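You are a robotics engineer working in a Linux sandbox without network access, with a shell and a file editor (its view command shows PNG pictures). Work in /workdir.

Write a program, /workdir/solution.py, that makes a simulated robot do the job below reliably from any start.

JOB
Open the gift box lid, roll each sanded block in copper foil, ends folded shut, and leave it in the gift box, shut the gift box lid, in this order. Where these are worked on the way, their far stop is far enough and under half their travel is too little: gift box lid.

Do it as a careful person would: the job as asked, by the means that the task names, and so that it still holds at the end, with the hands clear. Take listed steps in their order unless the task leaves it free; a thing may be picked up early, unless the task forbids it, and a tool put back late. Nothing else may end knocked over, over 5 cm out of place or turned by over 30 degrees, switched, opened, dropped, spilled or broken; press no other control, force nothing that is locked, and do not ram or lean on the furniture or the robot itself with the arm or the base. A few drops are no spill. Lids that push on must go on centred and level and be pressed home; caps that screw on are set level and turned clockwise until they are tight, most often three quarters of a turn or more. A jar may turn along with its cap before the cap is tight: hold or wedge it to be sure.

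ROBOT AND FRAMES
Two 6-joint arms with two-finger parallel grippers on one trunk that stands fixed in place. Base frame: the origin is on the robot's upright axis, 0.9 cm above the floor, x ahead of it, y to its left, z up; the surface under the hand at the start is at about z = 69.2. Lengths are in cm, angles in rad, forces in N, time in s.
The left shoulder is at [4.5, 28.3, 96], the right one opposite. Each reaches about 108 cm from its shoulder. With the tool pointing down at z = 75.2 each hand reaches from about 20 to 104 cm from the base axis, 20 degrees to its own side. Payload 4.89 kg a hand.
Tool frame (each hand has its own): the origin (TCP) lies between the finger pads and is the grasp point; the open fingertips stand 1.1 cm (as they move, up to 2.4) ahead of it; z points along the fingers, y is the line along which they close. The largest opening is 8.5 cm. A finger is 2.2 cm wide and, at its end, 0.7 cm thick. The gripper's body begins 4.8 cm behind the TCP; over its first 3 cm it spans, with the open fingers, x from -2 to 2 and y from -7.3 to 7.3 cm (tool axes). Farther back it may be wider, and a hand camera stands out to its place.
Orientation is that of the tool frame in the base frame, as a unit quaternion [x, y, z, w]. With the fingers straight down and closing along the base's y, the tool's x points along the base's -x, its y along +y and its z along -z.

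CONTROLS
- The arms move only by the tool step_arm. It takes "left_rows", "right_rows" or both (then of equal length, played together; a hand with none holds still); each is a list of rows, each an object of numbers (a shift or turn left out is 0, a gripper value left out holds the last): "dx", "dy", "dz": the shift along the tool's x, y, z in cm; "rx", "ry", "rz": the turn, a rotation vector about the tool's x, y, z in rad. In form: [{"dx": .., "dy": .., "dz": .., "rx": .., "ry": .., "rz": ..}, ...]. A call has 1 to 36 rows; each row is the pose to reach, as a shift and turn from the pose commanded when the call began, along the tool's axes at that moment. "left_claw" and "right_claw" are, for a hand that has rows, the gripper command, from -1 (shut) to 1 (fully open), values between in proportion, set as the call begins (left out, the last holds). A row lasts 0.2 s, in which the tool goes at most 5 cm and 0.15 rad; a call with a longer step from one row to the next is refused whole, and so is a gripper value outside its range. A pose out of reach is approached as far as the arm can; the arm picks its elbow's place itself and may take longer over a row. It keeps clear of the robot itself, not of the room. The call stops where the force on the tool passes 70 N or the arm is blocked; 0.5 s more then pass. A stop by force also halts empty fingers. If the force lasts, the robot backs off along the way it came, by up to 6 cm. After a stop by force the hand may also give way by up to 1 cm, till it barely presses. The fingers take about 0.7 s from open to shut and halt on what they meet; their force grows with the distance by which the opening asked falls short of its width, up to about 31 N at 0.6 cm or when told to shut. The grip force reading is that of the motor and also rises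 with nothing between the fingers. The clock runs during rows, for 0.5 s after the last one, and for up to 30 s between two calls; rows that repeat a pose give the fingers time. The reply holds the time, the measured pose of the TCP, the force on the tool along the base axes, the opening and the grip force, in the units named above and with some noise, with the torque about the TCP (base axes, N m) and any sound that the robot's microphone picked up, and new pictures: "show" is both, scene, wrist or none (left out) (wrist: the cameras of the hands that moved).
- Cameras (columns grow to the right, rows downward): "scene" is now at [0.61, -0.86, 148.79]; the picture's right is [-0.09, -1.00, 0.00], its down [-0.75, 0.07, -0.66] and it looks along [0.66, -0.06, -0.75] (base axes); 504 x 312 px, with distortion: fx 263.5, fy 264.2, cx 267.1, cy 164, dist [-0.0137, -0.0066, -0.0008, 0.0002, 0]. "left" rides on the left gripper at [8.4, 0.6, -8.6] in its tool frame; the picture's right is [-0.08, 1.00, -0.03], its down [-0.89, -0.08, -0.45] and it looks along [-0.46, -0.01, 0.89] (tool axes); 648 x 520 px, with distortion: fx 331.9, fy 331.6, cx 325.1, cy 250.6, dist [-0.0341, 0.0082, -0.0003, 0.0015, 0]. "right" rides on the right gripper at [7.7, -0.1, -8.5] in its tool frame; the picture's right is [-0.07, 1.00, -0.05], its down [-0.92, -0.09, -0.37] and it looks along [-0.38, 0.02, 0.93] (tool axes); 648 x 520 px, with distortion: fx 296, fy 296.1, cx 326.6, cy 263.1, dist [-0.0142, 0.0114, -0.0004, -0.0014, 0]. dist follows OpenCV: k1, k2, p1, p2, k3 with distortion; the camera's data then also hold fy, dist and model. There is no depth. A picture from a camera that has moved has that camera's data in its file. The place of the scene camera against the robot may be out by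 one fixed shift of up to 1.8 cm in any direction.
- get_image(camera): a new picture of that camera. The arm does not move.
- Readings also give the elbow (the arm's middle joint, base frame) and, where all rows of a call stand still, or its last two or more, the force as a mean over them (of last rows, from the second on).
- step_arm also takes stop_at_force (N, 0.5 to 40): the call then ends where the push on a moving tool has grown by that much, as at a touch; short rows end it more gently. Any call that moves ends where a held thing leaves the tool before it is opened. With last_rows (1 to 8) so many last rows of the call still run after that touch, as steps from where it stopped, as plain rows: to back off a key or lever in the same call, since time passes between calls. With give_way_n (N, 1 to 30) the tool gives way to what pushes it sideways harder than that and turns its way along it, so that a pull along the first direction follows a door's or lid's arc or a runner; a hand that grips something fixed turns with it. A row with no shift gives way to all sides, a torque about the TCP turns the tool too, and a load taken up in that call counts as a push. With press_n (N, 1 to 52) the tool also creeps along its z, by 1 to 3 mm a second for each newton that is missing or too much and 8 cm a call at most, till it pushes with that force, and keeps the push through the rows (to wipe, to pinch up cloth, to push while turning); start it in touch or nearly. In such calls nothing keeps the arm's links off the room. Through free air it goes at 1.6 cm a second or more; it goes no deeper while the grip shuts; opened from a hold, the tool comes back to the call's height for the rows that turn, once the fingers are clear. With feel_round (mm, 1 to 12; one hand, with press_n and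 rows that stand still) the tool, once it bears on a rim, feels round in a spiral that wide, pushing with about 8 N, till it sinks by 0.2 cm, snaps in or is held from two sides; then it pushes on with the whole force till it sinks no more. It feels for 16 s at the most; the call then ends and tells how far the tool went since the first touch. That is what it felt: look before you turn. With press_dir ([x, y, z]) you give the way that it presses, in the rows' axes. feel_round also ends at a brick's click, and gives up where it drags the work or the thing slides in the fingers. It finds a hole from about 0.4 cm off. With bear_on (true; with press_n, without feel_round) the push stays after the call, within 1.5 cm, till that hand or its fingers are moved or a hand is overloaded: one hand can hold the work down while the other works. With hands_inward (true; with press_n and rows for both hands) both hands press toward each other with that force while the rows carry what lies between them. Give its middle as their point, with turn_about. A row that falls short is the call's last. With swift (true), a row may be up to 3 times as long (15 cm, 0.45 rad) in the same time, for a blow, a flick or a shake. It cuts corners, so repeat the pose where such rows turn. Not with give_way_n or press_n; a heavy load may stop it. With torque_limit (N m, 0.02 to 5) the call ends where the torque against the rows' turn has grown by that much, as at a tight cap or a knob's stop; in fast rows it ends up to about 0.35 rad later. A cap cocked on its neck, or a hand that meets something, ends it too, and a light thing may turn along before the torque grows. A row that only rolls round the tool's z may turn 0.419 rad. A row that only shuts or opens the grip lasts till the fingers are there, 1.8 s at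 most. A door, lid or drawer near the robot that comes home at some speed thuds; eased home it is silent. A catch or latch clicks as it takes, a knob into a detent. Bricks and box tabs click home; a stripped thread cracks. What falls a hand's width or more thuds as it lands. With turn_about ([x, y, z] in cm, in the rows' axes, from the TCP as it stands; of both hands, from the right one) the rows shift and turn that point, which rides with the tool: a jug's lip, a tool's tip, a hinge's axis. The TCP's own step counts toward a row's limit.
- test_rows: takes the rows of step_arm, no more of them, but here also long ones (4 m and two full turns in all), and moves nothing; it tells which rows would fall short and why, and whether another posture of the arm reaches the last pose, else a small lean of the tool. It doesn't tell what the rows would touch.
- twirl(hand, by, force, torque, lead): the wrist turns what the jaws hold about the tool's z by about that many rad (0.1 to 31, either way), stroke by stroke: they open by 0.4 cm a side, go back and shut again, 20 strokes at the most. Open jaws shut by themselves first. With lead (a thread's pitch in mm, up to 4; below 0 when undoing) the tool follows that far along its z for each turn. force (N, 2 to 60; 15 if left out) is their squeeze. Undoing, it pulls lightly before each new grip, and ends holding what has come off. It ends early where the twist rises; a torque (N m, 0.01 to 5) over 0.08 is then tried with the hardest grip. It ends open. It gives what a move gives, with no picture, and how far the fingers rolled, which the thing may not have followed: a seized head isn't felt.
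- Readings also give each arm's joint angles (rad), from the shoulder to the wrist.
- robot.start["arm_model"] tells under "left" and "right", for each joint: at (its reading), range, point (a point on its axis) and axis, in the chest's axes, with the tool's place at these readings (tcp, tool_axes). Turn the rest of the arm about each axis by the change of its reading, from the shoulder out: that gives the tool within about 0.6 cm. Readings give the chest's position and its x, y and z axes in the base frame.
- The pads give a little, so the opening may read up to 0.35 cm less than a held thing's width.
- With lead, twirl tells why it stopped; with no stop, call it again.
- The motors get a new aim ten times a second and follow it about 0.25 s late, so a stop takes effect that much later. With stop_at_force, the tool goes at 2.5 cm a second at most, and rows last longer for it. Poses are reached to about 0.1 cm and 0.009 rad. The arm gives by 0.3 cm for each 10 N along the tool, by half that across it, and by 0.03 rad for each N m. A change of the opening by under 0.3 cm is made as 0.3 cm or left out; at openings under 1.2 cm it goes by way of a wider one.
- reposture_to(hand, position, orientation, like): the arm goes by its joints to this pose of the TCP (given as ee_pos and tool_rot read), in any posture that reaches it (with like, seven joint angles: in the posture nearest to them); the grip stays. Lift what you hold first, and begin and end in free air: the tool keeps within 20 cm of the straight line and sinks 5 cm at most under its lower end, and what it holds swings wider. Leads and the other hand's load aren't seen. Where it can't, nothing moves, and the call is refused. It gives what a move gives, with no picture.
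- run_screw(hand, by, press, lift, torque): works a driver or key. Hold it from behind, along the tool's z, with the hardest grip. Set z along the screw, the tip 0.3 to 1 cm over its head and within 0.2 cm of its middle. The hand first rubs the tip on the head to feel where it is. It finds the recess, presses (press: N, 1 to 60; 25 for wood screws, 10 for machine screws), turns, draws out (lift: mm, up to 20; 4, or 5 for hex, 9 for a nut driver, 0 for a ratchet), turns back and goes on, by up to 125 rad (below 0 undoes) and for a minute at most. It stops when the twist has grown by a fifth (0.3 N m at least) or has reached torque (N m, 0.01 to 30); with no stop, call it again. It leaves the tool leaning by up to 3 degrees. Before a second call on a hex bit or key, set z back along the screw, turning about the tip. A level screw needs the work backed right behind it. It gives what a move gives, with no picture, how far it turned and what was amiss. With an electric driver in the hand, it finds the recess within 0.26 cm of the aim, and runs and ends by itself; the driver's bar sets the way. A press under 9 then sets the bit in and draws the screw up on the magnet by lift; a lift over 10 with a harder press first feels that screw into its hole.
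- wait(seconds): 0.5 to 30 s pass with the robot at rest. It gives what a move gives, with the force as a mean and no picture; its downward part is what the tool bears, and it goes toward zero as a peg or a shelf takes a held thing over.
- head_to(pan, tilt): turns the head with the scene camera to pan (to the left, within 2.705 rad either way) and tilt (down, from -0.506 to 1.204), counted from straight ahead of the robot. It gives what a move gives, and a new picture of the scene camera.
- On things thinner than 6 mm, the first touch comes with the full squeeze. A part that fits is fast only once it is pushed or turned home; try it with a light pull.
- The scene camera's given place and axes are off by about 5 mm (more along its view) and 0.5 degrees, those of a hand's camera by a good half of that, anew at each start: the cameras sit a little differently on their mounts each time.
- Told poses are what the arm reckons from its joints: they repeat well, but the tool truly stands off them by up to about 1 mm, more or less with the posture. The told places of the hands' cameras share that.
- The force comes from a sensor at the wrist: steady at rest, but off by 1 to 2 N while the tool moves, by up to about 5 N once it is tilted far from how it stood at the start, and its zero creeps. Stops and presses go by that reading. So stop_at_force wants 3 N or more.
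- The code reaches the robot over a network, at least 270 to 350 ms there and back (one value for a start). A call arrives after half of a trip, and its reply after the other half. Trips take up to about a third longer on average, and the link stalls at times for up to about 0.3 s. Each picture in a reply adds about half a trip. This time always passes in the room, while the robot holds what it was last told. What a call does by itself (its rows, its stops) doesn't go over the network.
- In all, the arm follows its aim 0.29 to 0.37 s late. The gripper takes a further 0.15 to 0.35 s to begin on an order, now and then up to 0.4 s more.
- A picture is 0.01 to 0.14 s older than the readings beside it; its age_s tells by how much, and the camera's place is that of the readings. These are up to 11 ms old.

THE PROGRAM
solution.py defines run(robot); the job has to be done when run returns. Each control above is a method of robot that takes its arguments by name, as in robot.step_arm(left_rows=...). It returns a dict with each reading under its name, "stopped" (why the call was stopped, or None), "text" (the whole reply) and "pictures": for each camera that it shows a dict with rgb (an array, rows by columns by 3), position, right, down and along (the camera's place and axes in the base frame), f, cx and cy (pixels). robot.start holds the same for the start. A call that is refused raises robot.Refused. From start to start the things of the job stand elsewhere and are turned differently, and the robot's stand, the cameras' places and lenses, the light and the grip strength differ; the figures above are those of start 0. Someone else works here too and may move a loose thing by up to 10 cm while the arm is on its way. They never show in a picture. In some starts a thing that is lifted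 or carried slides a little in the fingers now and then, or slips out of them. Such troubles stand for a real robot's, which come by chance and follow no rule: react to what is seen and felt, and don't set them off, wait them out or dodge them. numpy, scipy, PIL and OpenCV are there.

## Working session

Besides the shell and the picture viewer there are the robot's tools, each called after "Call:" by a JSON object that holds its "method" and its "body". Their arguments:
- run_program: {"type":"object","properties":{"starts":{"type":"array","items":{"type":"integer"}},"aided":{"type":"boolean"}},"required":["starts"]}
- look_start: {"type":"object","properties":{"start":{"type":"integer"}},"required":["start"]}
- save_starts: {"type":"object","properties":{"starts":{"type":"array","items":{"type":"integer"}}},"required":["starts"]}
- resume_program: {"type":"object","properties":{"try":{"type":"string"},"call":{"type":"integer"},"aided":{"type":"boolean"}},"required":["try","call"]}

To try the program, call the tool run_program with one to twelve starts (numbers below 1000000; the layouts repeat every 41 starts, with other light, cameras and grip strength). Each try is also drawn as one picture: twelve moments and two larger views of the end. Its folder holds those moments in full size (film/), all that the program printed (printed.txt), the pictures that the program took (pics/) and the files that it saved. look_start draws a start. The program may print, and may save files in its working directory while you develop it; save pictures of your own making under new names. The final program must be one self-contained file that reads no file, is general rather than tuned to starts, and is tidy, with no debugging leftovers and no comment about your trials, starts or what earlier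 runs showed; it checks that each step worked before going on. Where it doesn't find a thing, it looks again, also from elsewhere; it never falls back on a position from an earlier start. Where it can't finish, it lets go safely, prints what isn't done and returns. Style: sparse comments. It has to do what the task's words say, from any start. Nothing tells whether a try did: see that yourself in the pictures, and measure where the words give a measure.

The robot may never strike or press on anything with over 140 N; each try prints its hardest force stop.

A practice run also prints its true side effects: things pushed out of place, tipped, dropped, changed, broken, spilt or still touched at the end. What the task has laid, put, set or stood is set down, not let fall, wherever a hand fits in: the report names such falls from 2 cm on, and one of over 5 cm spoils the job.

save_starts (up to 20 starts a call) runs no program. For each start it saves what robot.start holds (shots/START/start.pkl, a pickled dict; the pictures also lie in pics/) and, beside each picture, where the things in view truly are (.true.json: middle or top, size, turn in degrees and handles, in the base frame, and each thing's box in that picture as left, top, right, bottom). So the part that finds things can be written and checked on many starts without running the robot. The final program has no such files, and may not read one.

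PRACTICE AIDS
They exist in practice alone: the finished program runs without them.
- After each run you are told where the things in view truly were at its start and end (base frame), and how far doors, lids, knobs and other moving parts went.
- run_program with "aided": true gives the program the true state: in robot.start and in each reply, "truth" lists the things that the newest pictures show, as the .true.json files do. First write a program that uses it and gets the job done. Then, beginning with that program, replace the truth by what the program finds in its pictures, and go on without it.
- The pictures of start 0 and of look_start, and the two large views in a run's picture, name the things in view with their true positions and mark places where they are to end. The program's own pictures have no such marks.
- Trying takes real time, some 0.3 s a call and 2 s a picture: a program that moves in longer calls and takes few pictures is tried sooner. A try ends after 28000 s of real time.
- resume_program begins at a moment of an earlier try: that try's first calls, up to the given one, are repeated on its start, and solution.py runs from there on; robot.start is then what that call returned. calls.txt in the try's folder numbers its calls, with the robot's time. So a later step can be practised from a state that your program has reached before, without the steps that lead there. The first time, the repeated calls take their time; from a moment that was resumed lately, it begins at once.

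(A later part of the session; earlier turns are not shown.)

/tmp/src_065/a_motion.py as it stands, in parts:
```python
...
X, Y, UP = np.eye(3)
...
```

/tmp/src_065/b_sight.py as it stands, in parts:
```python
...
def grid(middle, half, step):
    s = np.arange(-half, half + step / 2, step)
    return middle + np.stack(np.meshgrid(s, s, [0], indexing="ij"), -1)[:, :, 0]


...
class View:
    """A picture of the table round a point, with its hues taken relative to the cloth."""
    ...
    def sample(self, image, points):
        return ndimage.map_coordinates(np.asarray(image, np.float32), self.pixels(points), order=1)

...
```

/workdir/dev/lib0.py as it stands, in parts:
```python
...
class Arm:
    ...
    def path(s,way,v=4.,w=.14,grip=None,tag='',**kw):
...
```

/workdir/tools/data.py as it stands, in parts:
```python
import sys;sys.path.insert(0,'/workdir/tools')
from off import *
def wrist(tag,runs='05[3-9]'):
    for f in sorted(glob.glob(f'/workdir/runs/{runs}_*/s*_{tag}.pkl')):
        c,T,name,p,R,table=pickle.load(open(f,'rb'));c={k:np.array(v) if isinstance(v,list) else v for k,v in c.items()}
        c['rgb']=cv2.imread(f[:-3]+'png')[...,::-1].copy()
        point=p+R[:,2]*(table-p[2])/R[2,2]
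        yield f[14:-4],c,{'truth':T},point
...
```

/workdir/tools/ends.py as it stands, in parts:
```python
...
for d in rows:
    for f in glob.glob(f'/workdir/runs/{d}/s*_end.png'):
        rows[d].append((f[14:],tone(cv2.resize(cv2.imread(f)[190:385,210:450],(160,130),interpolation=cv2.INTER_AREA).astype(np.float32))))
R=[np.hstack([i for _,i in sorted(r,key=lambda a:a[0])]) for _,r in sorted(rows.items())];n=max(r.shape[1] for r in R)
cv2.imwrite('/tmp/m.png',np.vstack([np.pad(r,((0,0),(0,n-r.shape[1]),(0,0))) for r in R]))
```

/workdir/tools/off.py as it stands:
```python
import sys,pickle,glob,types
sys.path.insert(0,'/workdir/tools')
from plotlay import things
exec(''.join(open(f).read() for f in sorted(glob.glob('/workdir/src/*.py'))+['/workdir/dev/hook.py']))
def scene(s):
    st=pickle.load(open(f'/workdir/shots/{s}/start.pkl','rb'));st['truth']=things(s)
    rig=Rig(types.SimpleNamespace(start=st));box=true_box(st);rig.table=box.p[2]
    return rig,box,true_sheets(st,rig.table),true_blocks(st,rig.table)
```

Call:
{"method": "run_program", "body": {"starts": [9,3,10,15,12,1033,5,1036,18,2,14,1], "aided": true}}

```text
start 9: the program ran to its end; ended at 295 s after 123 calls; force stops 0; side effects: none; picture: runs/066_start9/film.png
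truly, at the start (base frame, cm): gift box lid middle [75.5, 20.4, 75.9], turned to -0.0 degrees (shut 0.0, open 175.0); gift box top [75.6, 20.4, 70.8], turned -68.0 degrees; copper foil sheet middle [54.2, 21.9, 70.6], its own corners [[44.2, 29.7, 70.8], [47.6, 11.0, 70.8], [64.3, 14.1, 70.8], [60.9, 32.8, 70.8]], 100% lying open; copper foil sheet middle [58.4, -0.7, 70.6], its own corners [[48.3, 7.1, 70.8], [51.7, -11.6, 70.8], [68.4, -8.6, 70.8], [65.0, 10.1, 70.8]], 100% lying open; sanded block middle [53.8, 35.5, 71.5], turned -3.0 degrees; sanded block middle [77.7, -3.5, 71.5], turned 34.0 degrees; gift box middle [75.4, 20.3, 72.9], turned -68.0 degrees
truly, at the end (base frame, cm): gift box lid middle [75.5, 20.4, 75.9], turned to -0.0 degrees (shut 0.0, open 175.0); gift box top [75.6, 20.4, 70.8], turned -68.0 degrees; copper foil sheet middle [54.2, 21.9, 70.6], its own corners [[44.2, 29.7, 70.8], [47.6, 11.0, 70.8], [64.3, 14.1, 70.8], [60.9, 32.8, 70.8]], 100% lying open; copper foil sheet middle [55.3, -1.1, 71.7], its own corners [[54.0, 5.3, 73.3], [56.7, -7.7, 73.1], [55.8, -8.4, 71.1], [52.0, 6.5, 70.9]], 18% lying open; sanded block middle [53.8, 35.5, 71.5], turned -3.0 degrees; gift box middle [75.4, 20.3, 72.9], turned -68.0 degrees
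truly, parts that move: gift box lid turns from 0 (shut) to 175 (open) degrees: -0 at the start, -0 to -0 on the way, -0 at the end

start 3: the program ran to its end; ended at 260 s after 122 calls; force stops 0; side effects: none; picture: runs/066_start3/film.png
truly, at the start (base frame, cm): gift box lid middle [86.8, -10.1, 75.1], turned to -0.0 degrees (shut 0.0, open 175.0); gift box top [86.7, -10.1, 70.0], turned 62.0 degrees; copper foil sheet middle [61.1, 5.3, 69.8], its own corners [[52.3, 14.5, 70.0], [52.9, -4.5, 70.0], [69.9, -3.9, 70.0], [69.3, 15.1, 70.0]], 100% lying open; copper foil sheet middle [61.8, -17.7, 69.8], its own corners [[53.1, -8.4, 70.0], [53.6, -27.4, 70.0], [70.6, -26.9, 70.0], [70.0, -7.9, 70.0]], 100% lying open; sanded block middle [73.7, 14.5, 70.6], turned -109.0 degrees; sanded block middle [74.0, -25.8, 70.6], turned -91.0 degrees
truly, at the end (base frame, cm): gift box lid middle [86.8, -10.1, 75.1], turned to -0.0 degrees (shut 0.0, open 175.0); gift box top [86.7, -10.1, 70.0], turned 62.0 degrees; copper foil sheet middle [57.7, 5.3, 71.0], its own corners [[57.7, 11.2, 70.6], [56.3, -0.8, 73.0], [56.3, -2.7, 70.7], [56.2, 12.7, 69.9]], 16% lying open; copper foil sheet middle [61.8, -17.7, 69.8], its own corners [[53.1, -8.4, 70.0], [53.6, -27.4, 70.0], [70.6, -26.9, 70.0], [70.0, -7.9, 70.0]], 100% lying open; sanded block middle [74.0, -25.8, 70.6], turned -91.0 degrees; gift box middle [86.9, -10.2, 72.1], turned 62.0 degrees
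truly, parts that move: gift box lid turns from 0 (shut) to 175 (open) degrees: -0 at the start, -0 to -0 on the way, -0 at the end

start 10: the program ran to its end; ended at 281 s after 122 calls; force stops 0; side effects: none; picture: runs/066_start10/film.png
truly, at the start (base frame, cm): gift box lid middle [72.3, 15.7, 75.1], turned to -0.0 degrees (shut 0.0, open 175.0); gift box top [72.4, 15.7, 70.0], turned -115.0 degrees; copper foil sheet middle [47.3, 26.9, 69.8], its own corners [[36.7, 34.0, 70.0], [41.5, 15.6, 70.0], [57.9, 19.8, 70.0], [53.2, 38.2, 70.0]], 100% lying open; copper foil sheet middle [53.1, 4.6, 69.8], its own corners [[42.5, 11.7, 70.0], [47.2, -6.7, 70.0], [63.7, -2.5, 70.0], [59.0, 15.9, 70.0]], 100% lying open; sanded block middle [73.1, 31.2, 70.6], turned 11.0 degrees; sanded block middle [69.7, -6.7, 70.6], turned 39.0 degrees; gift box middle [72.2, 15.8, 72.1], turned -115.0 degrees
truly, at the end (base frame, cm): gift box lid middle [73.5, 16.2, 75.1], turned to -0.0 degrees (shut 0.0, open 175.0); gift box top [73.6, 16.2, 70.0], turned -113.0 degrees; copper foil sheet middle [47.3, 26.9, 69.8], its own corners [[36.7, 34.0, 70.0], [41.5, 15.6, 70.0], [57.9, 19.8, 70.0], [53.2, 38.2, 70.0]], 100% lying open; copper foil sheet middle [50.3, 3.9, 71.1], its own corners [[48.4, 10.4, 72.4], [51.7, -2.6, 71.1], [49.9, -3.3, 70.6], [46.9, 10.1, 70.3]], 18% lying open; sanded block middle [73.1, 31.2, 70.6], turned 11.0 degrees; sanded block middle [50.8, 4.0, 70.7], turned -76.0 degrees; gift box middle [73.4, 16.3, 72.1], turned -113.0 degrees
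truly, parts that move: gift box lid turns from 0 (shut) to 175 (open) degrees: -0 at the start, -0 to -0 on the way, -0 at the end

start 15: the program ran to its end; ended at 276 s after 122 calls; force stops 0; side effects: none; picture: runs/066_start15/film.png
truly, at the start (base frame, cm): gift box lid middle [75.9, -12.0, 74.6], turned to -0.0 degrees (shut 0.0, open 175.0); gift box top [76.0, -12.0, 69.6], turned -73.0 degrees; copper foil sheet middle [53.0, 7.3, 69.3], its own corners [[45.6, 17.7, 69.6], [43.5, -1.2, 69.6], [60.3, -3.1, 69.6], [62.5, 15.8, 69.6]], 100% lying open; copper foil sheet middle [50.4, -15.5, 69.3], its own corners [[43.1, -5.1, 69.6], [41.0, -24.0, 69.6], [57.8, -25.9, 69.6], [59.9, -7.1, 69.6]], 100% lying open; sanded block middle [77.0, 10.3, 70.1], turned 163.0 degrees; sanded block middle [68.1, -26.6, 70.1], turned 140.0 degrees; gift box middle [75.8, -12.0, 71.6], turned -73.0 degrees
truly, at the end (base frame, cm): gift box lid middle [75.9, -12.0, 74.6], turned to -0.0 degrees (shut 0.0, open 175.0); gift box top [76.0, -12.0, 69.6], turned -73.0 degrees; copper foil sheet middle [49.7, 7.9, 70.6], its own corners [[49.0, 14.2, 71.7], [47.5, 1.2, 71.7], [47.8, 0.6, 70.0], [48.8, 16.1, 69.5]], 15% lying open; copper foil sheet middle [50.4, -15.5, 69.3], its own corners [[43.1, -5.1, 69.6], [41.0, -24.0, 69.6], [57.8, -25.9, 69.6], [59.9, -7.1, 69.6]], 100% lying open; sanded block middle [50.3, 7.6, 70.5], turned 84.0 degrees; sanded block middle [68.1, -26.6, 70.1], turned 140.0 degrees; gift box middle [75.8, -12.0, 71.6], turned -73.0 degrees
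truly, parts that move: gift box lid turns from 0 (shut) to 175 (open) degrees: -0 at the start, -0 to -0 on the way, -0 at the end

start 12: the program ran to its end; ended at 275 s after 120 calls; force stops 0; side effects: none; picture: runs/066_start12/film.png
truly, at the start (base frame, cm): gift box lid middle [72.8, 9.7, 75.7], turned to -0.0 degrees (shut 0.0, open 175.0); gift box top [72.9, 9.6, 70.7], turned -96.0 degrees; copper foil sheet middle [51.3, 19.0, 70.4], its own corners [[41.6, 27.2, 70.7], [44.2, 8.4, 70.7], [61.0, 10.7, 70.7], [58.4, 29.5, 70.7]], 100% lying open; copper foil sheet middle [54.4, -3.8, 70.4], its own corners [[44.8, 4.5, 70.7], [47.3, -14.4, 70.7], [64.1, -12.1, 70.7], [61.6, 6.7, 70.7]], 100% lying open; sanded block middle [58.2, 38.9, 71.3], turned -159.0 degrees; sanded block middle [76.4, -12.3, 71.3], turned -163.0 degrees
truly, at the end (base frame, cm): gift box lid middle [72.8, 9.7, 75.7], turned to -0.0 degrees (shut 0.0, open 175.0); gift box top [72.9, 9.7, 70.7], turned -96.0 degrees; copper foil sheet middle [51.3, 19.0, 70.4], its own corners [[41.6, 27.2, 70.7], [44.2, 8.4, 70.7], [61.0, 10.7, 70.7], [58.4, 29.5, 70.7]], 100% lying open; copper foil sheet middle [51.3, -4.6, 71.6], its own corners [[51.1, 2.5, 71.1], [50.3, -11.3, 72.2], [51.5, -13.6, 71.1], [49.9, 2.4, 70.6]], 19% lying open; sanded block middle [58.2, 38.9, 71.3], turned -159.0 degrees; sanded block middle [52.0, -4.3, 71.3], turned -83.0 degrees; gift box middle [72.7, 9.7, 72.7], turned -96.0 degrees
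truly, parts that move: gift box lid turns from 0 (shut) to 175 (open) degrees: -0 at the start, -0 to -0 on the way, -0 at the end

start 1033: the program ran to its end; ended at 266 s after 123 calls; force stops 0; side effects: none; picture: runs/066_start1033/film.png
truly, at the start (base frame, cm): gift box lid middle [82.4, 12.2, 75.7], turned to -0.0 degrees (shut 0.0, open 175.0); gift box top [82.3, 12.2, 70.6], turned 123.0 degrees; copper foil sheet middle [54.7, 21.9, 70.4], its own corners [[45.8, 30.9, 70.6], [46.7, 12.0, 70.6], [63.7, 12.8, 70.6], [62.8, 31.7, 70.6]], 100% lying open; copper foil sheet middle [55.9, -1.1, 70.4], its own corners [[47.0, 8.0, 70.6], [47.9, -11.0, 70.6], [64.8, -10.2, 70.6], [63.9, 8.8, 70.6]], 100% lying open; sanded block middle [70.7, 32.0, 71.2], turned 98.0 degrees; sanded block middle [81.5, -13.3, 71.2], turned 70.0 degrees; gift box middle [82.5, 12.3, 72.7], turned 123.0 degrees
truly, at the end (base frame, cm): gift box lid middle [82.4, 12.2, 75.7], turned to -0.0 degrees (shut 0.0, open 175.0); gift box top [82.3, 12.2, 70.6], turned 123.0 degrees; copper foil sheet middle [54.7, 21.9, 70.4], its own corners [[45.8, 30.9, 70.6], [46.7, 12.0, 70.6], [63.7, 12.8, 70.6], [62.8, 31.7, 70.6]], 100% lying open; copper foil sheet middle [52.7, -1.4, 71.6], its own corners [[50.0, 6.0, 72.1], [54.9, -7.0, 71.6], [51.9, -7.7, 71.4], [51.2, 6.7, 71.1]], 17% lying open; sanded block middle [70.7, 32.0, 71.2], turned 98.0 degrees; gift box middle [82.5, 12.3, 72.7], turned 123.0 degrees
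truly, parts that move: gift box lid turns from 0 (shut) to 175 (open) degrees: -0 at the start, -0 to -0 on the way, -0 at the end

start 5: the program ran to its end; ended at 296 s after 125 calls; force stops 0; side effects: none; picture: runs/066_start5/film.png
truly, at the start (base frame, cm): gift box lid middle [91.1, 21.0, 76.1], turned to -0.0 degrees (shut 0.0, open 175.0); gift box top [91.1, 20.9, 71.0], turned -176.0 degrees; copper foil sheet middle [64.3, 30.6, 70.8], its own corners [[54.5, 38.7, 71.0], [57.4, 19.9, 71.0], [74.1, 22.5, 71.0], [71.2, 41.3, 71.0]], 100% lying open; copper foil sheet middle [67.8, 7.9, 70.8], its own corners [[58.0, 16.0, 71.0], [60.9, -2.8, 71.0], [77.7, -0.2, 71.0], [74.8, 18.5, 71.0]], 100% lying open; sanded block middle [90.8, 49.2, 71.6], turned -150.0 degrees; sanded block middle [83.1, -4.8, 71.6], turned 87.0 degrees
truly, at the end (base frame, cm): gift box lid middle [91.1, 21.0, 76.1], turned to -0.0 degrees (shut 0.0, open 175.0); gift box top [91.1, 20.9, 71.0], turned -176.0 degrees; copper foil sheet middle [64.3, 30.6, 70.8], its own corners [[54.5, 38.7, 71.0], [57.4, 19.9, 71.0], [74.1, 22.5, 71.0], [71.2, 41.3, 71.0]], 100% lying open; copper foil sheet middle [59.5, 7.2, 72.1], its own corners [[59.0, 13.5, 73.8], [60.9, 0.1, 74.1], [60.6, 0.0, 70.7], [56.2, 14.6, 71.6]], 18% lying open; sanded block middle [90.8, 49.2, 71.6], turned -150.0 degrees; sanded block middle [60.0, 6.8, 71.8], turned -81.0 degrees; gift box middle [91.1, 21.1, 73.1], turned -176.0 degrees
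truly, parts that move: gift box lid turns from 0 (shut) to 175 (open) degrees: -0 at the start, -0 to -0 on the way, -0 at the end

start 1036: the program ran to its end; ended at 314 s after 131 calls; force stops 0; side effects: none; picture: runs/066_start1036/film.png
truly, at the start (base frame, cm): gift box lid middle [79.8, 18.4, 75.2], turned to -0.0 degrees (shut 0.0, open 175.0); gift box top [79.7, 18.3, 70.2], turned 144.0 degrees; copper foil sheet middle [56.4, -3.1, 69.9], its own corners [[43.8, -4.5, 70.2], [59.2, -15.6, 70.2], [69.1, -1.8, 70.2], [53.7, 9.3, 70.2]], 100% lying open; copper foil sheet middle [75.1, -16.5, 69.9], its own corners [[62.5, -17.9, 70.2], [77.9, -29.0, 70.2], [87.8, -15.2, 70.2], [72.4, -4.1, 70.2]], 100% lying open; sanded block middle [48.7, 15.9, 70.8], turned 68.0 degrees; sanded block middle [99.6, -5.1, 70.8], turned -28.0 degrees; gift box middle [79.9, 18.5, 72.2], turned 144.0 degrees
truly, at the end (base frame, cm): gift box lid middle [79.8, 18.4, 75.2], turned to -0.0 degrees (shut 0.0, open 175.0); gift box top [79.7, 18.3, 70.2], turned 144.0 degrees; copper foil sheet middle [53.5, -4.2, 71.2], its own corners [[51.4, 2.5, 73.0], [55.5, -9.5, 72.5], [53.1, -11.8, 70.6], [51.2, 2.0, 70.5]], 16% lying open; copper foil sheet middle [75.1, -16.5, 69.9], its own corners [[62.5, -17.9, 70.2], [77.9, -29.0, 70.2], [87.8, -15.2, 70.2], [72.4, -4.1, 70.2]], 100% lying open; sanded block middle [53.9, -3.9, 71.1], turned 105.0 degrees; sanded block middle [99.6, -5.1, 70.8], turned -28.0 degrees; gift box middle [79.9, 18.5, 72.2], turned 144.0 degrees
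truly, parts that move: gift box lid turns from 0 (shut) to 175 (open) degrees: -0 at the start, -0 to -0 on the way, -0 at the end

start 18: the program ran to its end; ended at 278 s after 133 calls; force stops 0; side effects: none; picture: runs/066_start18/film.png
truly, at the start (base frame, cm): gift box lid middle [80.7, -0.4, 76.5], turned to -0.0 degrees (shut 0.0, open 175.0); gift box top [80.8, -0.4, 71.5], turned -99.0 degrees; copper foil sheet middle [66.5, 15.4, 71.2], its own corners [[59.8, 26.3, 71.5], [56.5, 7.6, 71.5], [73.2, 4.6, 71.5], [76.5, 23.3, 71.5]], 100% lying open; copper foil sheet middle [62.5, -7.2, 71.2], its own corners [[55.8, 3.6, 71.5], [52.5, -15.1, 71.5], [69.2, -18.1, 71.5], [72.5, 0.6, 71.5]], 100% lying open; sanded block middle [83.6, 17.0, 72.1], turned 152.0 degrees; sanded block middle [73.1, -23.4, 72.1], turned 57.0 degrees; gift box middle [80.6, -0.3, 73.5], turned -99.0 degrees
truly, at the end (base frame, cm): gift box lid middle [80.7, -0.4, 76.5], turned to -0.0 degrees (shut 0.0, open 175.0); gift box top [80.8, -0.4, 71.5], turned -99.0 degrees; copper foil sheet middle [66.5, 15.4, 71.2], its own corners [[59.8, 26.3, 71.5], [56.5, 7.6, 71.5], [73.2, 4.6, 71.5], [76.5, 23.3, 71.5]], 100% lying open; copper foil sheet middle [55.4, -6.1, 72.2], its own corners [[55.1, 0.7, 72.3], [54.4, -12.6, 72.2], [52.5, -13.1, 71.3], [55.0, 1.6, 71.7]], 16% lying open; sanded block middle [83.6, 17.0, 72.1], turned 152.0 degrees; sanded block middle [56.0, -6.3, 72.3], turned -100.0 degrees; gift box middle [80.6, -0.3, 73.5], turned -99.0 degrees
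truly, parts that move: gift box lid turns from 0 (shut) to 175 (open) degrees: -0 at the start, -0 to -0 on the way, -0 at the end

start 2: the program ran to its end; ended at 301 s after 132 calls; force stops 0; side effects: none; picture: runs/066_start2/film.png
truly, at the start (base frame, cm): gift box lid middle [70.9, 21.3, 75.9], turned to -0.0 degrees (shut 0.0, open 175.0); gift box top [71.0, 21.3, 70.8], turned -85.0 degrees; copper foil sheet middle [51.2, 23.8, 70.6], its own corners [[41.0, 31.4, 70.8], [44.9, 12.8, 70.8], [61.5, 16.2, 70.8], [57.6, 34.8, 70.8]], 100% lying open; copper foil sheet middle [55.9, 1.3, 70.6], its own corners [[45.7, 8.9, 70.8], [49.5, -9.7, 70.8], [66.2, -6.3, 70.8], [62.3, 12.3, 70.8]], 100% lying open; sanded block middle [65.4, 43.2, 71.4], turned -91.0 degrees; sanded block middle [72.4, -8.8, 71.4], turned -176.0 degrees
truly, at the end (base frame, cm): gift box lid middle [70.9, 21.3, 75.9], turned to -0.0 degrees (shut 0.0, open 175.0); gift box top [71.0, 21.3, 70.8], turned -85.0 degrees; copper foil sheet middle [51.2, 23.8, 70.6], its own corners [[41.0, 31.4, 70.8], [44.9, 12.8, 70.8], [61.5, 16.2, 70.8], [57.6, 34.8, 70.8]], 100% lying open; copper foil sheet middle [52.7, 0.7, 71.5], its own corners [[51.5, 6.5, 71.4], [53.5, -5.3, 71.0], [52.6, -7.7, 71.0], [49.2, 7.4, 70.8]], 16% lying open; sanded block middle [65.4, 43.2, 71.4], turned -91.0 degrees; sanded block middle [53.5, 0.7, 71.6], turned 101.0 degrees; gift box middle [70.8, 21.3, 72.9], turned -85.0 degrees
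truly, parts that move: gift box lid turns from 0 (shut) to 175 (open) degrees: -0 at the start, -0 to -0 on the way, -0 at the end

start 14: the program ran to its end; ended at 283 s after 126 calls; force stops 0; side effects: none; picture: runs/066_start14/film.png
truly, at the start (base frame, cm): gift box lid middle [75.3, -16.2, 75.5], turned to -0.0 degrees (shut 0.0, open 175.0); gift box top [75.4, -16.2, 70.4], turned -113.0 degrees; copper foil sheet middle [57.5, 5.1, 70.2], its own corners [[50.9, 16.0, 70.4], [47.5, -2.7, 70.4], [64.1, -5.8, 70.4], [67.6, 12.9, 70.4]], 100% lying open; copper foil sheet middle [53.4, -17.5, 70.2], its own corners [[46.8, -6.6, 70.4], [43.3, -25.3, 70.4], [60.0, -28.4, 70.4], [63.5, -9.8, 70.4]], 100% lying open; sanded block middle [80.6, 13.7, 71.0], turned 64.0 degrees; sanded block middle [69.1, -33.7, 71.0], turned 71.0 degrees; gift box middle [75.2, -16.2, 72.4], turned -113.0 degrees
truly, at the end (base frame, cm): gift box lid middle [75.3, -16.2, 75.5], turned to -0.0 degrees (shut 0.0, open 175.0); gift box top [75.4, -16.2, 70.4], turned -113.0 degrees; copper foil sheet middle [55.1, 5.7, 71.1], its own corners [[56.5, 11.8, 70.7], [54.4, -0.9, 70.6], [54.8, -2.0, 70.1], [57.3, 13.1, 70.1]], 17% lying open; copper foil sheet middle [53.4, -17.5, 70.2], its own corners [[46.8, -6.6, 70.4], [43.3, -25.3, 70.4], [60.0, -28.4, 70.4], [63.5, -9.8, 70.4]], 100% lying open; sanded block middle [69.1, -33.7, 71.0], turned 71.0 degrees; gift box middle [75.2, -16.2, 72.4], turned -113.0 degrees
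truly, parts that move: gift box lid turns from 0 (shut) to 175 (open) degrees: -0 at the start, -0 to -0 on the way, -0 at the end

start 1: the program ran to its end; ended at 269 s after 124 calls; force stops 0; side effects: none; picture: runs/066_start1/film.png
truly, at the start (base frame, cm): gift box lid middle [79.0, 1.0, 75.8], turned to -0.0 degrees (shut 0.0, open 175.0); gift box top [78.9, 1.1, 70.7], turned 47.0 degrees; copper foil sheet middle [55.3, 16.1, 70.5], its own corners [[47.8, 26.4, 70.7], [46.0, 7.4, 70.7], [62.8, 5.8, 70.7], [64.7, 24.7, 70.7]], 100% lying open; copper foil sheet middle [53.1, -6.8, 70.5], its own corners [[45.6, 3.5, 70.7], [43.8, -15.4, 70.7], [60.6, -17.1, 70.7], [62.5, 1.8, 70.7]], 100% lying open; sanded block middle [68.3, 28.1, 71.3], turned -20.0 degrees; sanded block middle [79.8, -19.8, 71.3], turned -154.0 degrees
truly, at the end (base frame, cm): gift box lid middle [79.0, 1.0, 75.8], turned to -0.0 degrees (shut 0.0, open 175.0); gift box top [78.9, 1.1, 70.7], turned 47.0 degrees; copper foil sheet middle [52.2, 16.7, 71.5], its own corners [[54.1, 22.6, 71.7], [50.6, 10.5, 71.4], [51.5, 8.8, 70.6], [52.9, 23.0, 70.5]], 16% lying open; copper foil sheet middle [53.1, -6.8, 70.5], its own corners [[45.6, 3.5, 70.7], [43.8, -15.4, 70.7], [60.6, -17.1, 70.7], [62.5, 1.8, 70.7]], 100% lying open; sanded block middle [52.5, 16.4, 71.4], turned -98.0 degrees; sanded block middle [79.8, -19.8, 71.3], turned -154.0 degrees; gift box middle [79.0, 1.0, 72.8], turned 47.0 degrees
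truly, parts that move: gift box lid turns from 0 (shut) to 175 (open) degrees: -0 at the start, -0 to -0 on the way, -0 at the end
```

```bash
cd /workdir && cat > tools/ends2.py <<'E'
# ends2.py NNN starts : per start: parcel (rectified) + two end views, two starts per row
import sys;sys.path.insert(0,'/workdir/tools')
from data import *
def tone(im): return np.ascontiguousarray((255*(im/np.percentile(im,97)).clip(0,1)**.6).astype(np.uint8))
top={}
for f,c,T,pt in sorted(wrist('tube',sys.argv[1]),key=lambda a:a[0]):
    v=View(c,pt);G=grid(pt+UP*2,10,.075)[53:213][::-1,::-1]
    im=tone(np.dstack([v.sample(c['rgb'][...,k],G) for k in(2,1,0)]));top[f.split('/')[0]]=im
cells=[]
for s in sys.argv[2].split(','):
    d=f'{sys.argv[1]}_start{s}';im=top[d];cv2.putText(im,s,(2,12),0,.45,(255,0,0))
    E=[tone(cv2.resize(cv2.imread(f)[200:400,230:430],(160,160),interpolation=cv2.INTER_AREA).astype(np.float32)) for f in sorted(glob.glob(f'/workdir/runs/{d}/s*_end.png'))[-2:]]
    r=np.hstack([im,*E]);cells.append(np.pad(r,((0,0),(0,600-r.shape[1]),(0,0))))
if len(cells)%2: cells.append(cells[0]*0)
cv2.imwrite('/tmp/m.png',np.vstack([np.hstack(cells[i:i+2]) for i in range(0,len(cells),2)]))
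E
python3 tools/ends2.py 066 9,3,10,15,12,1033,5,1036,18,2,14,1
```

```text
(no output)
```

View /tmp/m.png

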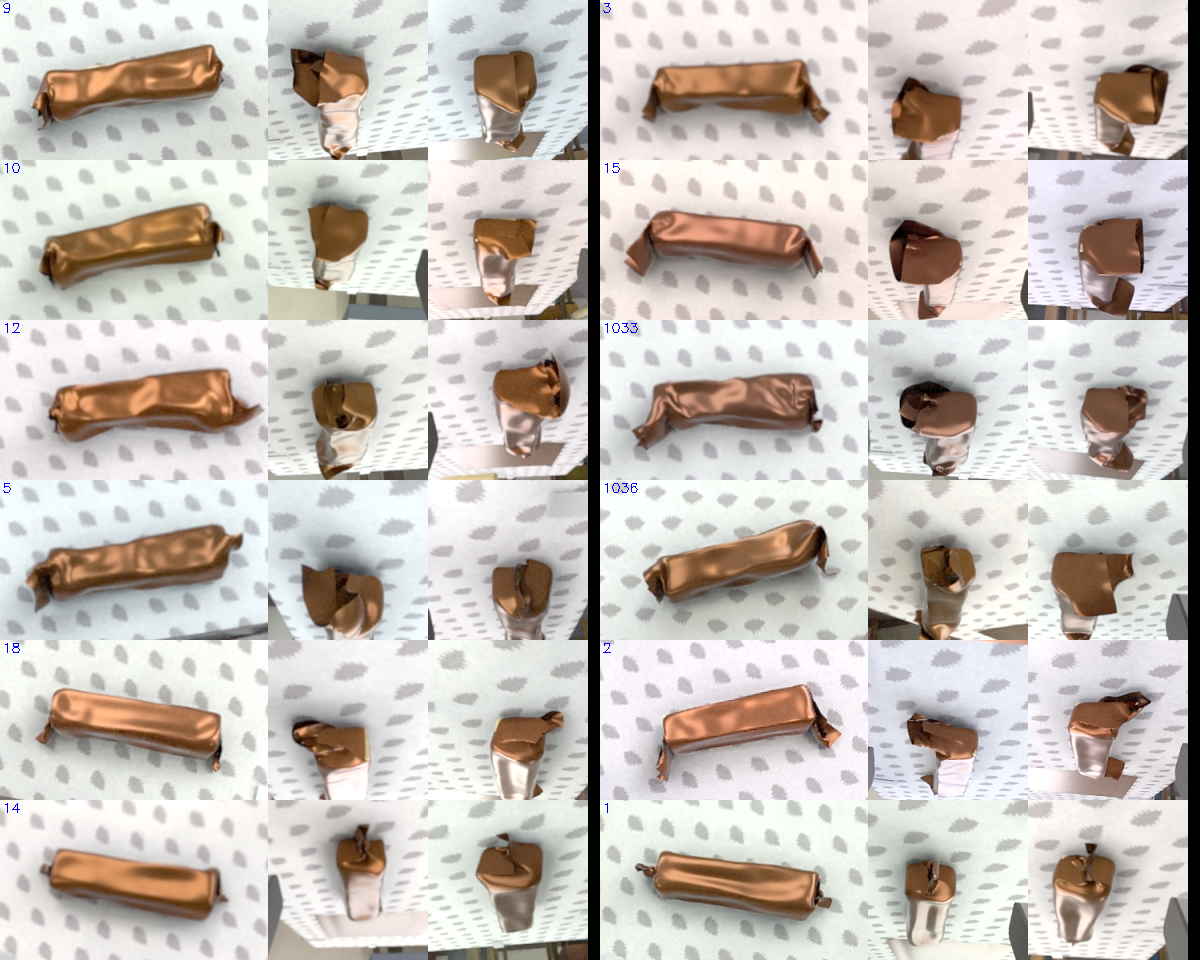

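```bash
cd /workdir && python3 - <<'E'
import cv2,glob,numpy as np
rows=[]
for s in (14,1,18):
    fs=sorted(glob.glob(f'runs/066_start{s}/s*_end.png'))+sorted(glob.glob(f'runs/066_start{s}/s*_tube.png'))[-1:]
    r=[cv2.resize(cv2.imread(f)[225:365,260:400],(300,300),interpolation=cv2.INTER_CUBIC) for f in fs[:2]]
    r.append(cv2.resize(cv2.imread(fs[2])[130:280,190:470],(560,300),interpolation=cv2.INTER_CUBIC))
    rows.append(np.hstack(r))
cv2.imwrite('/tmp/m.png',(255*(np.vstack(rows)/255.)**.7).astype(np.uint8))
E
for s in 14 1; do grep -A60 -m1 "Q ENDtube" runs/066_start$s/log.txt | cut -c1-150 | grep  "Q \|top\|pinch\|press"; done
```

```text
Q ENDtube w8.51 3.14 b[0.1 -0. 1.2] yaw-0.01 t3 c[1. 8.6 0.4] [-0.2 -8.7 1.4] [-1.3 -9.3 -1.2] [-0.6 9.6 -1.2]
Q variant F
78 [201] top L5 p[56.66 13.04 77.03] f[1 -0 0] w0.43 g0
79 [202] top L1 p[56.74 13.05 75.75] f[0 0 1] w0.43 g0
80 [204] top L6 p[56.81 12.97 73.14] f[2 -1 9] w0.4 g0
81 [206] top L3 p[57.35 16.5 74.02] f[0 -0 -0] w0.43 g0
83 [209] top L3 p[57.36 16.49 74.03] f[0 -0 -0] w7.56 g0
85 [213] pinch L4 p[56.85 13.84 72.63] f[0 0 -0] w2.15 g1
86 [214] pinch L1 p[56.83 13.75 72.62] f[-1 -1 -1] w0.36 g3
Q fold w0.69 4.36 b[0.1 -0. 1.2] yaw0.01 t3 c[-0.1 6.4 -0.7] [-0.1 -8.7 1.3] [-1.2 -9.2 -1.1] [0.5 7.8 -1.2]
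Q variant F
101 [239] top R9 p[53.87 -2.18 77 ] f[-0 0 0] w0.56 g0
102 [240] top R1 p[53.87 -2.16 75.72] f[0 0 -0] w0.56 g0
103 [243] top R6 p[53.96 -2.04 73.34] f[-1 2 12] w0.56 g0
104 [244] top R3 p[53.26 -5.66 74.03] f[-0 0 -0] w0.56 g0
106 [247] top R3 p[53.25 -5.64 74.03] f[0 0 -0] w7.49 g0
108 [252] pinch R4 p[53.74 -2.95 72.63] f[-1 0 -1] w2.28 g0
109 [254] pinch R1 p[53.78 -2.92 72.64] f[-1 -0 -1] w0.36 g1
Q fold w4.36 0.73 b[0.1 -0. 1. ] yaw0.01 t1 c[-0.1 6.5 -0.4] [0.2 -6.4 -0.5] [0.8 -7.4 -1. ] [0.5 7.9 -1. ]
Q ENDtube w8.48 0.73 b[0.1 -0. 1. ] yaw0.01 t1 c[-0.1 6.5 -0.4] [0.2 -6.4 -0.5] [0.8 -7.4 -1. ] [0.5 7.9 -1. ]
Q ENDtube w8.53 3.12 b[0.1 -0.2 1.2] yaw-0.01 t3 c[0.3 8.2 0.1] [-0.3 -8.8 1.3] [-1.4 -9.3 -1.2] [-0.9 9.6 -1.2]
Q variant F
76 [188] top L5 p[53.33 23.83 77.37] f[-0 0 0] w0.44 g0
77 [189] top L1 p[53.32 23.8 76.08] f[0 -0 0] w0.44 g0
78 [192] top L6 p[53.39 23.72 73.9 ] f[-1 0 3] w0.44 g0 touch6
79 [193] top L3 p[53.54 27.38 74.29] f[0 -1 0] w0.44 g0
81 [196] top L3 p[53.56 27.37 74.28] f[-0 -0 -0] w7.52 g0
83 [200] pinch L4 p[53.24 24.65 72.85] f[-0 -1 0] w2.2 g1
84 [202] pinch L1 p[53.26 24.51 72.89] f[-3 -3 0] w0.32 g10
Q fold w0.6 4.32 b[0. -0.2 1.1] yaw0.01 t1 c[0.6 6.2 0.2] [-0.2 -8.7 1.7] [-1.5 -9. -0.9] [-0.5 6.5 -1. ]
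Q variant F
99 [227] top R9 p[51.88 8.97 77.24] f[-0 0 -0] w0.4 g0
100 [228] top R1 p[51.91 8.92 76.07] f[0 0 0] w0.4 g0
101 [230] top R6 p[51.95 8.93 73.88] f[-1 -1 1] w0.4 g0 touch6
102 [232] top R3 p[51.45 5.44 74.34] f[-0 0 -0] w0.4 g0
104 [235] top R3 p[51.42 5.48 74.29] f[-0 0 -1] w7.48 g0
106 [239] pinch R4 p[51.74 8.21 72.95] f[-1 -0 -1] w2.2 g0
107 [240] pinch R1 p[51.73 8.26 72.97] f[-0 2 -0] w0.48 g4
Q fold w4.32 0.76 b[-0.1 0. 1. ] yaw-0.04 t2 c[1. 6.3 0.3] [-1.3 -6.1 0. ] [-0.2 -7.7 -0.8] [-0.3 6.6 -0.9]
Q ENDtube w8.53 0.76 b[-0.1 0. 1. ] yaw-0.04 t2 c[1. 6.3 0.3] [-1.3 -6.1 0. ] [-0.2 -7.7 -0.8] [-0.3 6.6 -0.9]
```

View /tmp/m.png

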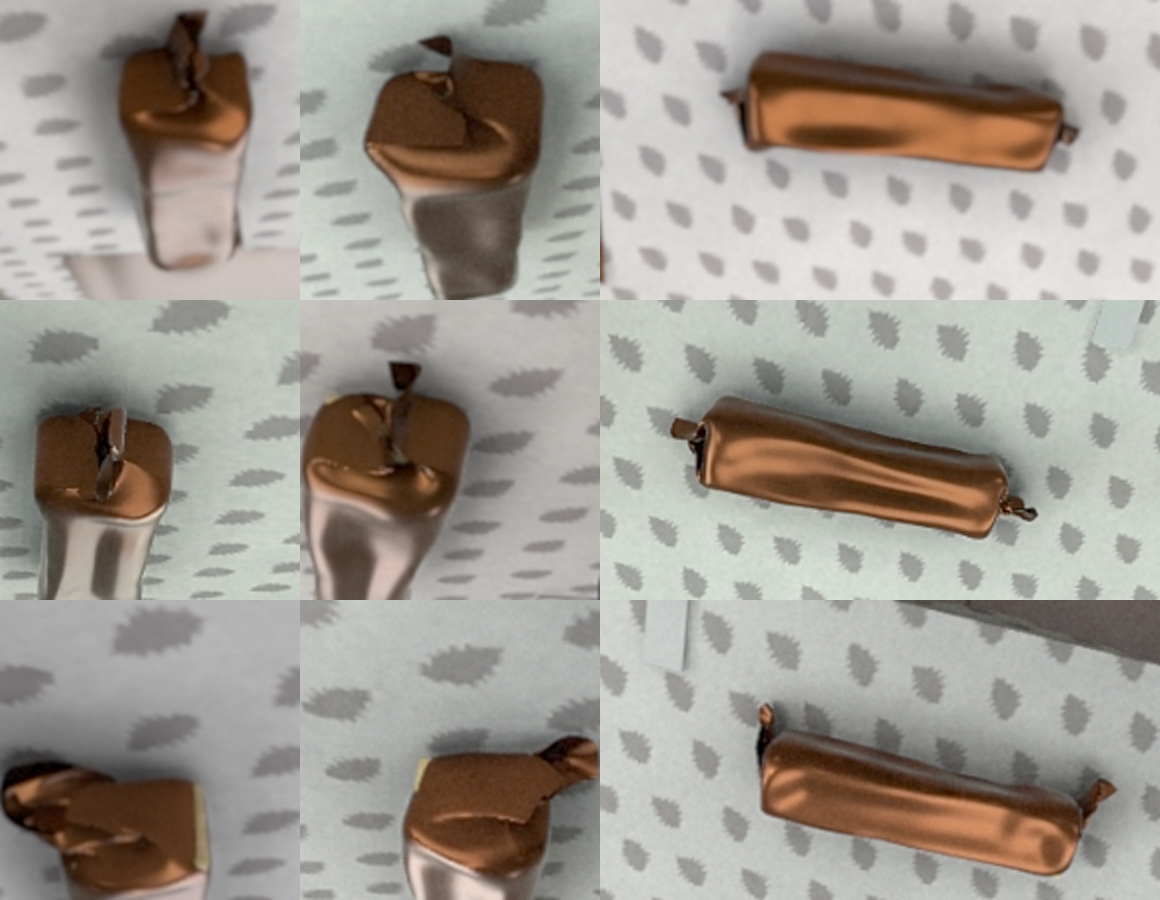

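```bash
cd /workdir; for d in runs/058_*; do echo "== $d"; grep -A2 "press_lid" $d/log.txt | grep -v "picture\|look\|^--" | cut -c1-220 | tail -5; done; grep -h -i -o "heard.*\|click.*\|sound.*" runs/05[4-8]_*/log.txt | sort | uniq -c | sort -rn | head
```

```text
== runs/058_start1025
== runs/058_start1031
260 [739] press_lid R13 p[77.96 -10.73 81.24] f[0 -0 -0] w0.0
261 [746] press_lid R34 p[77.95 -10.73 79.15] f[-1 -1 4] w0.0 heard: click touch34
262 [748] press_lid R2 p[77.96 -10.75 85.55] f[1 -0 0] w0.0
== runs/058_start1033
== runs/058_start1036
== runs/058_start1038
261 [738] press_lid R13 p[81.7 -12.39 80.81] f[0 0 1] w0.0
262 [746] press_lid R34 p[81.7 -12.4 78.58] f[-2 0 5] w0.0 heard: click touch34
263 [748] press_lid R2 p[81.61 -12.39 85.05] f[0 0 0] w0.0
== runs/058_start1042
248 [689] press_lid L13 p[80.08 4.19 80.13] f[0 -1 0] w0.0
249 [697] press_lid L34 p[80.12 4.18 77.92] f[-9 1 33] w0.0 heard: click
250 [698] press_lid L2 p[80.05 4.27 84.44] f[1 -1 -0] w0.0
RAISE the lid is not on the box
251 [700] withdraw L7 p[80.03 4.23 90.1 ] f[0 -0 -0] w0.0
== runs/058_start1049
270 [752] press_lid L17 p[68.07 -1.87 79.39] f[-1 -0 0] w0.0 R17 p[60.03 -25.9 86.32] f[1 1 1] w8.53
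271 [760] press_lid L34 p[68.06 -1.87 77.33] f[-1 0 4] w0.0 heard: click touch34
272 [761] press_lid L2 p[68.12 -1.88 83.73] f[-0 -0 -0] w0.0
== runs/058_start1054
235 [677] press_lid R13 p[82.47 -19.9 80.76] f[0 0 -1] w0.0
236 [684] press_lid R34 p[82.52 -19.9 78.65] f[0 1 4] w0.0 heard: click touch34
237 [686] press_lid R2 p[82.44 -19.93 85.07] f[0 0 -1] w0.0
== runs/058_start1060
244 [682] press_lid L13 p[69.37 4.47 80.77] f[0 -0 0] w0.0 stops so far: 1, the hardest at 70 N
245 [690] press_lid L34 p[69.53 4.44 78.64] f[1 1 4] w0.0 heard: click stops so far: 1, the hardest at 70 N touch34
246 [692] press_lid L2 p[69.27 4.54 85.07] f[0 -0 -1] w0.0 stops so far: 1, the hardest at 70 N
== runs/058_start1063
264 [738] press_lid R13 p[84.03 -2.24 79.71] f[0 -1 1] w0.0
265 [746] press_lid R34 p[84.08 -2.15 77.46] f[-9 -3 31] w0.0 heard: click
266 [747] press_lid R2 p[83.98 -2.24 84.03] f[0 1 0] w0.0
RAISE the lid is not on the box
267 [749] withdraw L5 p[60.02 22.16 89.76] f[0 0 0] w0.0
== runs/058_start15
== runs/058_start16
263 [706] press_lid L17 p[66.7 2.61 80.3 ] f[0 0 -0] w0.0
264 [713] press_lid L34 p[66.79 2.59 78.2 ] f[-1 1 2] w0.0 heard: click touch34
265 [714] press_lid L2 p[66.69 2.59 84.58] f[1 0 -0] w0.0
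      6 heard: click
      5 heard: click touch34
      1 heard: thud stops so far: 1, the hardest at 70 N
      1 heard: click stops so far: 1, the hardest at 70 N touch34
      1 heard: click stops so far: 1, the hardest at 70 N stopped in row 4 (left hand): the force on the tool passed its limit at 70 N (the readings are from after the stop); the commanded pose is now the mea
```

```bash
cd /workdir && grep -H "passed its limit" runs/05[4-9]_*/log.txt runs/06*/log.txt | cut -c1-170; grep -B4 -A3 "passed its limit" runs/058_start1060/log.txt | cut -c1-170
```

```text
runs/054_start4/log.txt:119 [352] press_lid L8 p[83.22 3.37 78.04] f[-0 0 2] w0.0 heard: click stops so far: 1, the hardest at 70 N stopped in row 4 (left hand): the forc
runs/054_start4/log.txt:RAISE stopped in row 4 (left hand): the force on the tool passed its limit at 70 N (the readings are from after the stop); the commanded pose is n
runs/058_start1025/log.txt:169 [467] smooth_flap L15 p[52.85 -14.17 75.29] f[-0 -0 0] w8.53 stops so far: 1, the hardest at 70 N stopped in row 6 (right hand): the force 
runs/058_start1025/log.txt:RAISE stopped in row 6 (right hand): the force on the tool passed its limit at 70 N (the readings are from after the stop); the commanded pose 
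runs/058_start1033/log.txt:189 [518] withdraw L1 p[52.29 18.4 72.81] f[0 -0 -1] w2.64 stops so far: 1, the hardest at 70 N stopped in row 1 (left hand): the force on the 
runs/058_start1033/log.txt:RAISE stopped in row 1 (left hand): the force on the tool passed its limit at 70 N (the readings are from after the stop); the commanded pose i
runs/058_start1060/log.txt:181 [484] smooth_flap R15 p[51.9 15.94 76.55] f[-2 1 2] w8.52 stops so far: 1, the hardest at 70 N stopped in row 6 (left hand): the force on t
runs/058_start1060/log.txt:RAISE stopped in row 6 (left hand): the force on the tool passed its limit at 70 N (the readings are from after the stop); the commanded pose i
runs/058_start15/log.txt:101 [255] smooth_flap R15 p[52.57 8 75.03] f[2 -0 -2] w8.46 stops so far: 1, the hardest at 70 N stopped in row 7 (left hand): the force on the t
runs/058_start15/log.txt:RAISE stopped in row 7 (left hand): the force on the tool passed its limit at 70 N (the readings are from after the stop); the commanded pose is 
runs/064_start12/log.txt:53 [118] raise_flap L15 p[63.68 -0.18 75.48] f[0 0 1] w0.59 g2 stops so far: 1, the hardest at 118 N stopped in row 15 (left hand): the force on 
runs/064_start12/log.txt:RAISE stopped in row 15 (left hand): the force on the tool passed its limit at 118 N (the readings are from after the stop); the commanded pose i
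runs/064_start12/log.txt:<run_path>.Trouble: stopped in row 15 (left hand): the force on the tool passed its limit at 118 N (the readings are from after the stop); the co
runs/064_start18/log.txt:42 [86] raise_flap L11 p[69.92 -6.65 76.1 ] f[-2 -0 1] w0.0 g0 stops so far: 1, the hardest at 99 N stopped in row 11 (left hand): the force on t
runs/064_start18/log.txt:RAISE stopped in row 11 (left hand): the force on the tool passed its limit at 99 N (the readings are from after the stop); the commanded pose is
runs/064_start18/log.txt:<run_path>.Trouble: stopped in row 11 (left hand): the force on the tool passed its limit at 99 N (the readings are from after the stop); the com
177 [470] take L13 p[49.78 17.66 76.36] f[-0 1 1] w8.0
178 [471] take L2 p[49.87 17.63 73.4 ] f[-0 -0 0] w8.0
179 [477] take L1 p[49.58 17.65 73.39] f[-8 -2 2] w2.6
180 [482] smooth_flap L18 p[52.22 18.12 75.33] f[3 1 2] w2.6 R18 p[49.78 15.64 78.72] f[-3 1 2] w8.52
181 [484] smooth_flap R15 p[51.9 15.94 76.55] f[-2 1 2] w8.52 stops so far: 1, the hardest at 70 N stopped in row 6 (left hand): the force on the tool passed its limit at
RAISE stopped in row 6 (left hand): the force on the tool passed its limit at 70 N (the readings are from after the stop); the commanded pose is now the measured one
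182 [486] withdraw L6 p[51.82 18.03 73.54] f[4 1 4] w2.84 stops so far: 1, the hardest at 70 N
183 [490] withdraw L12 p[54.12 18.37 90.99] f[3 -0 2] w4.04 stops so far: 1, the hardest at 70 N
184 [494] withdraw R10 p[49.8 15.61 90.81] f[-2 1 2] w8.52 stops so far: 1, the hardest at 70 N
```

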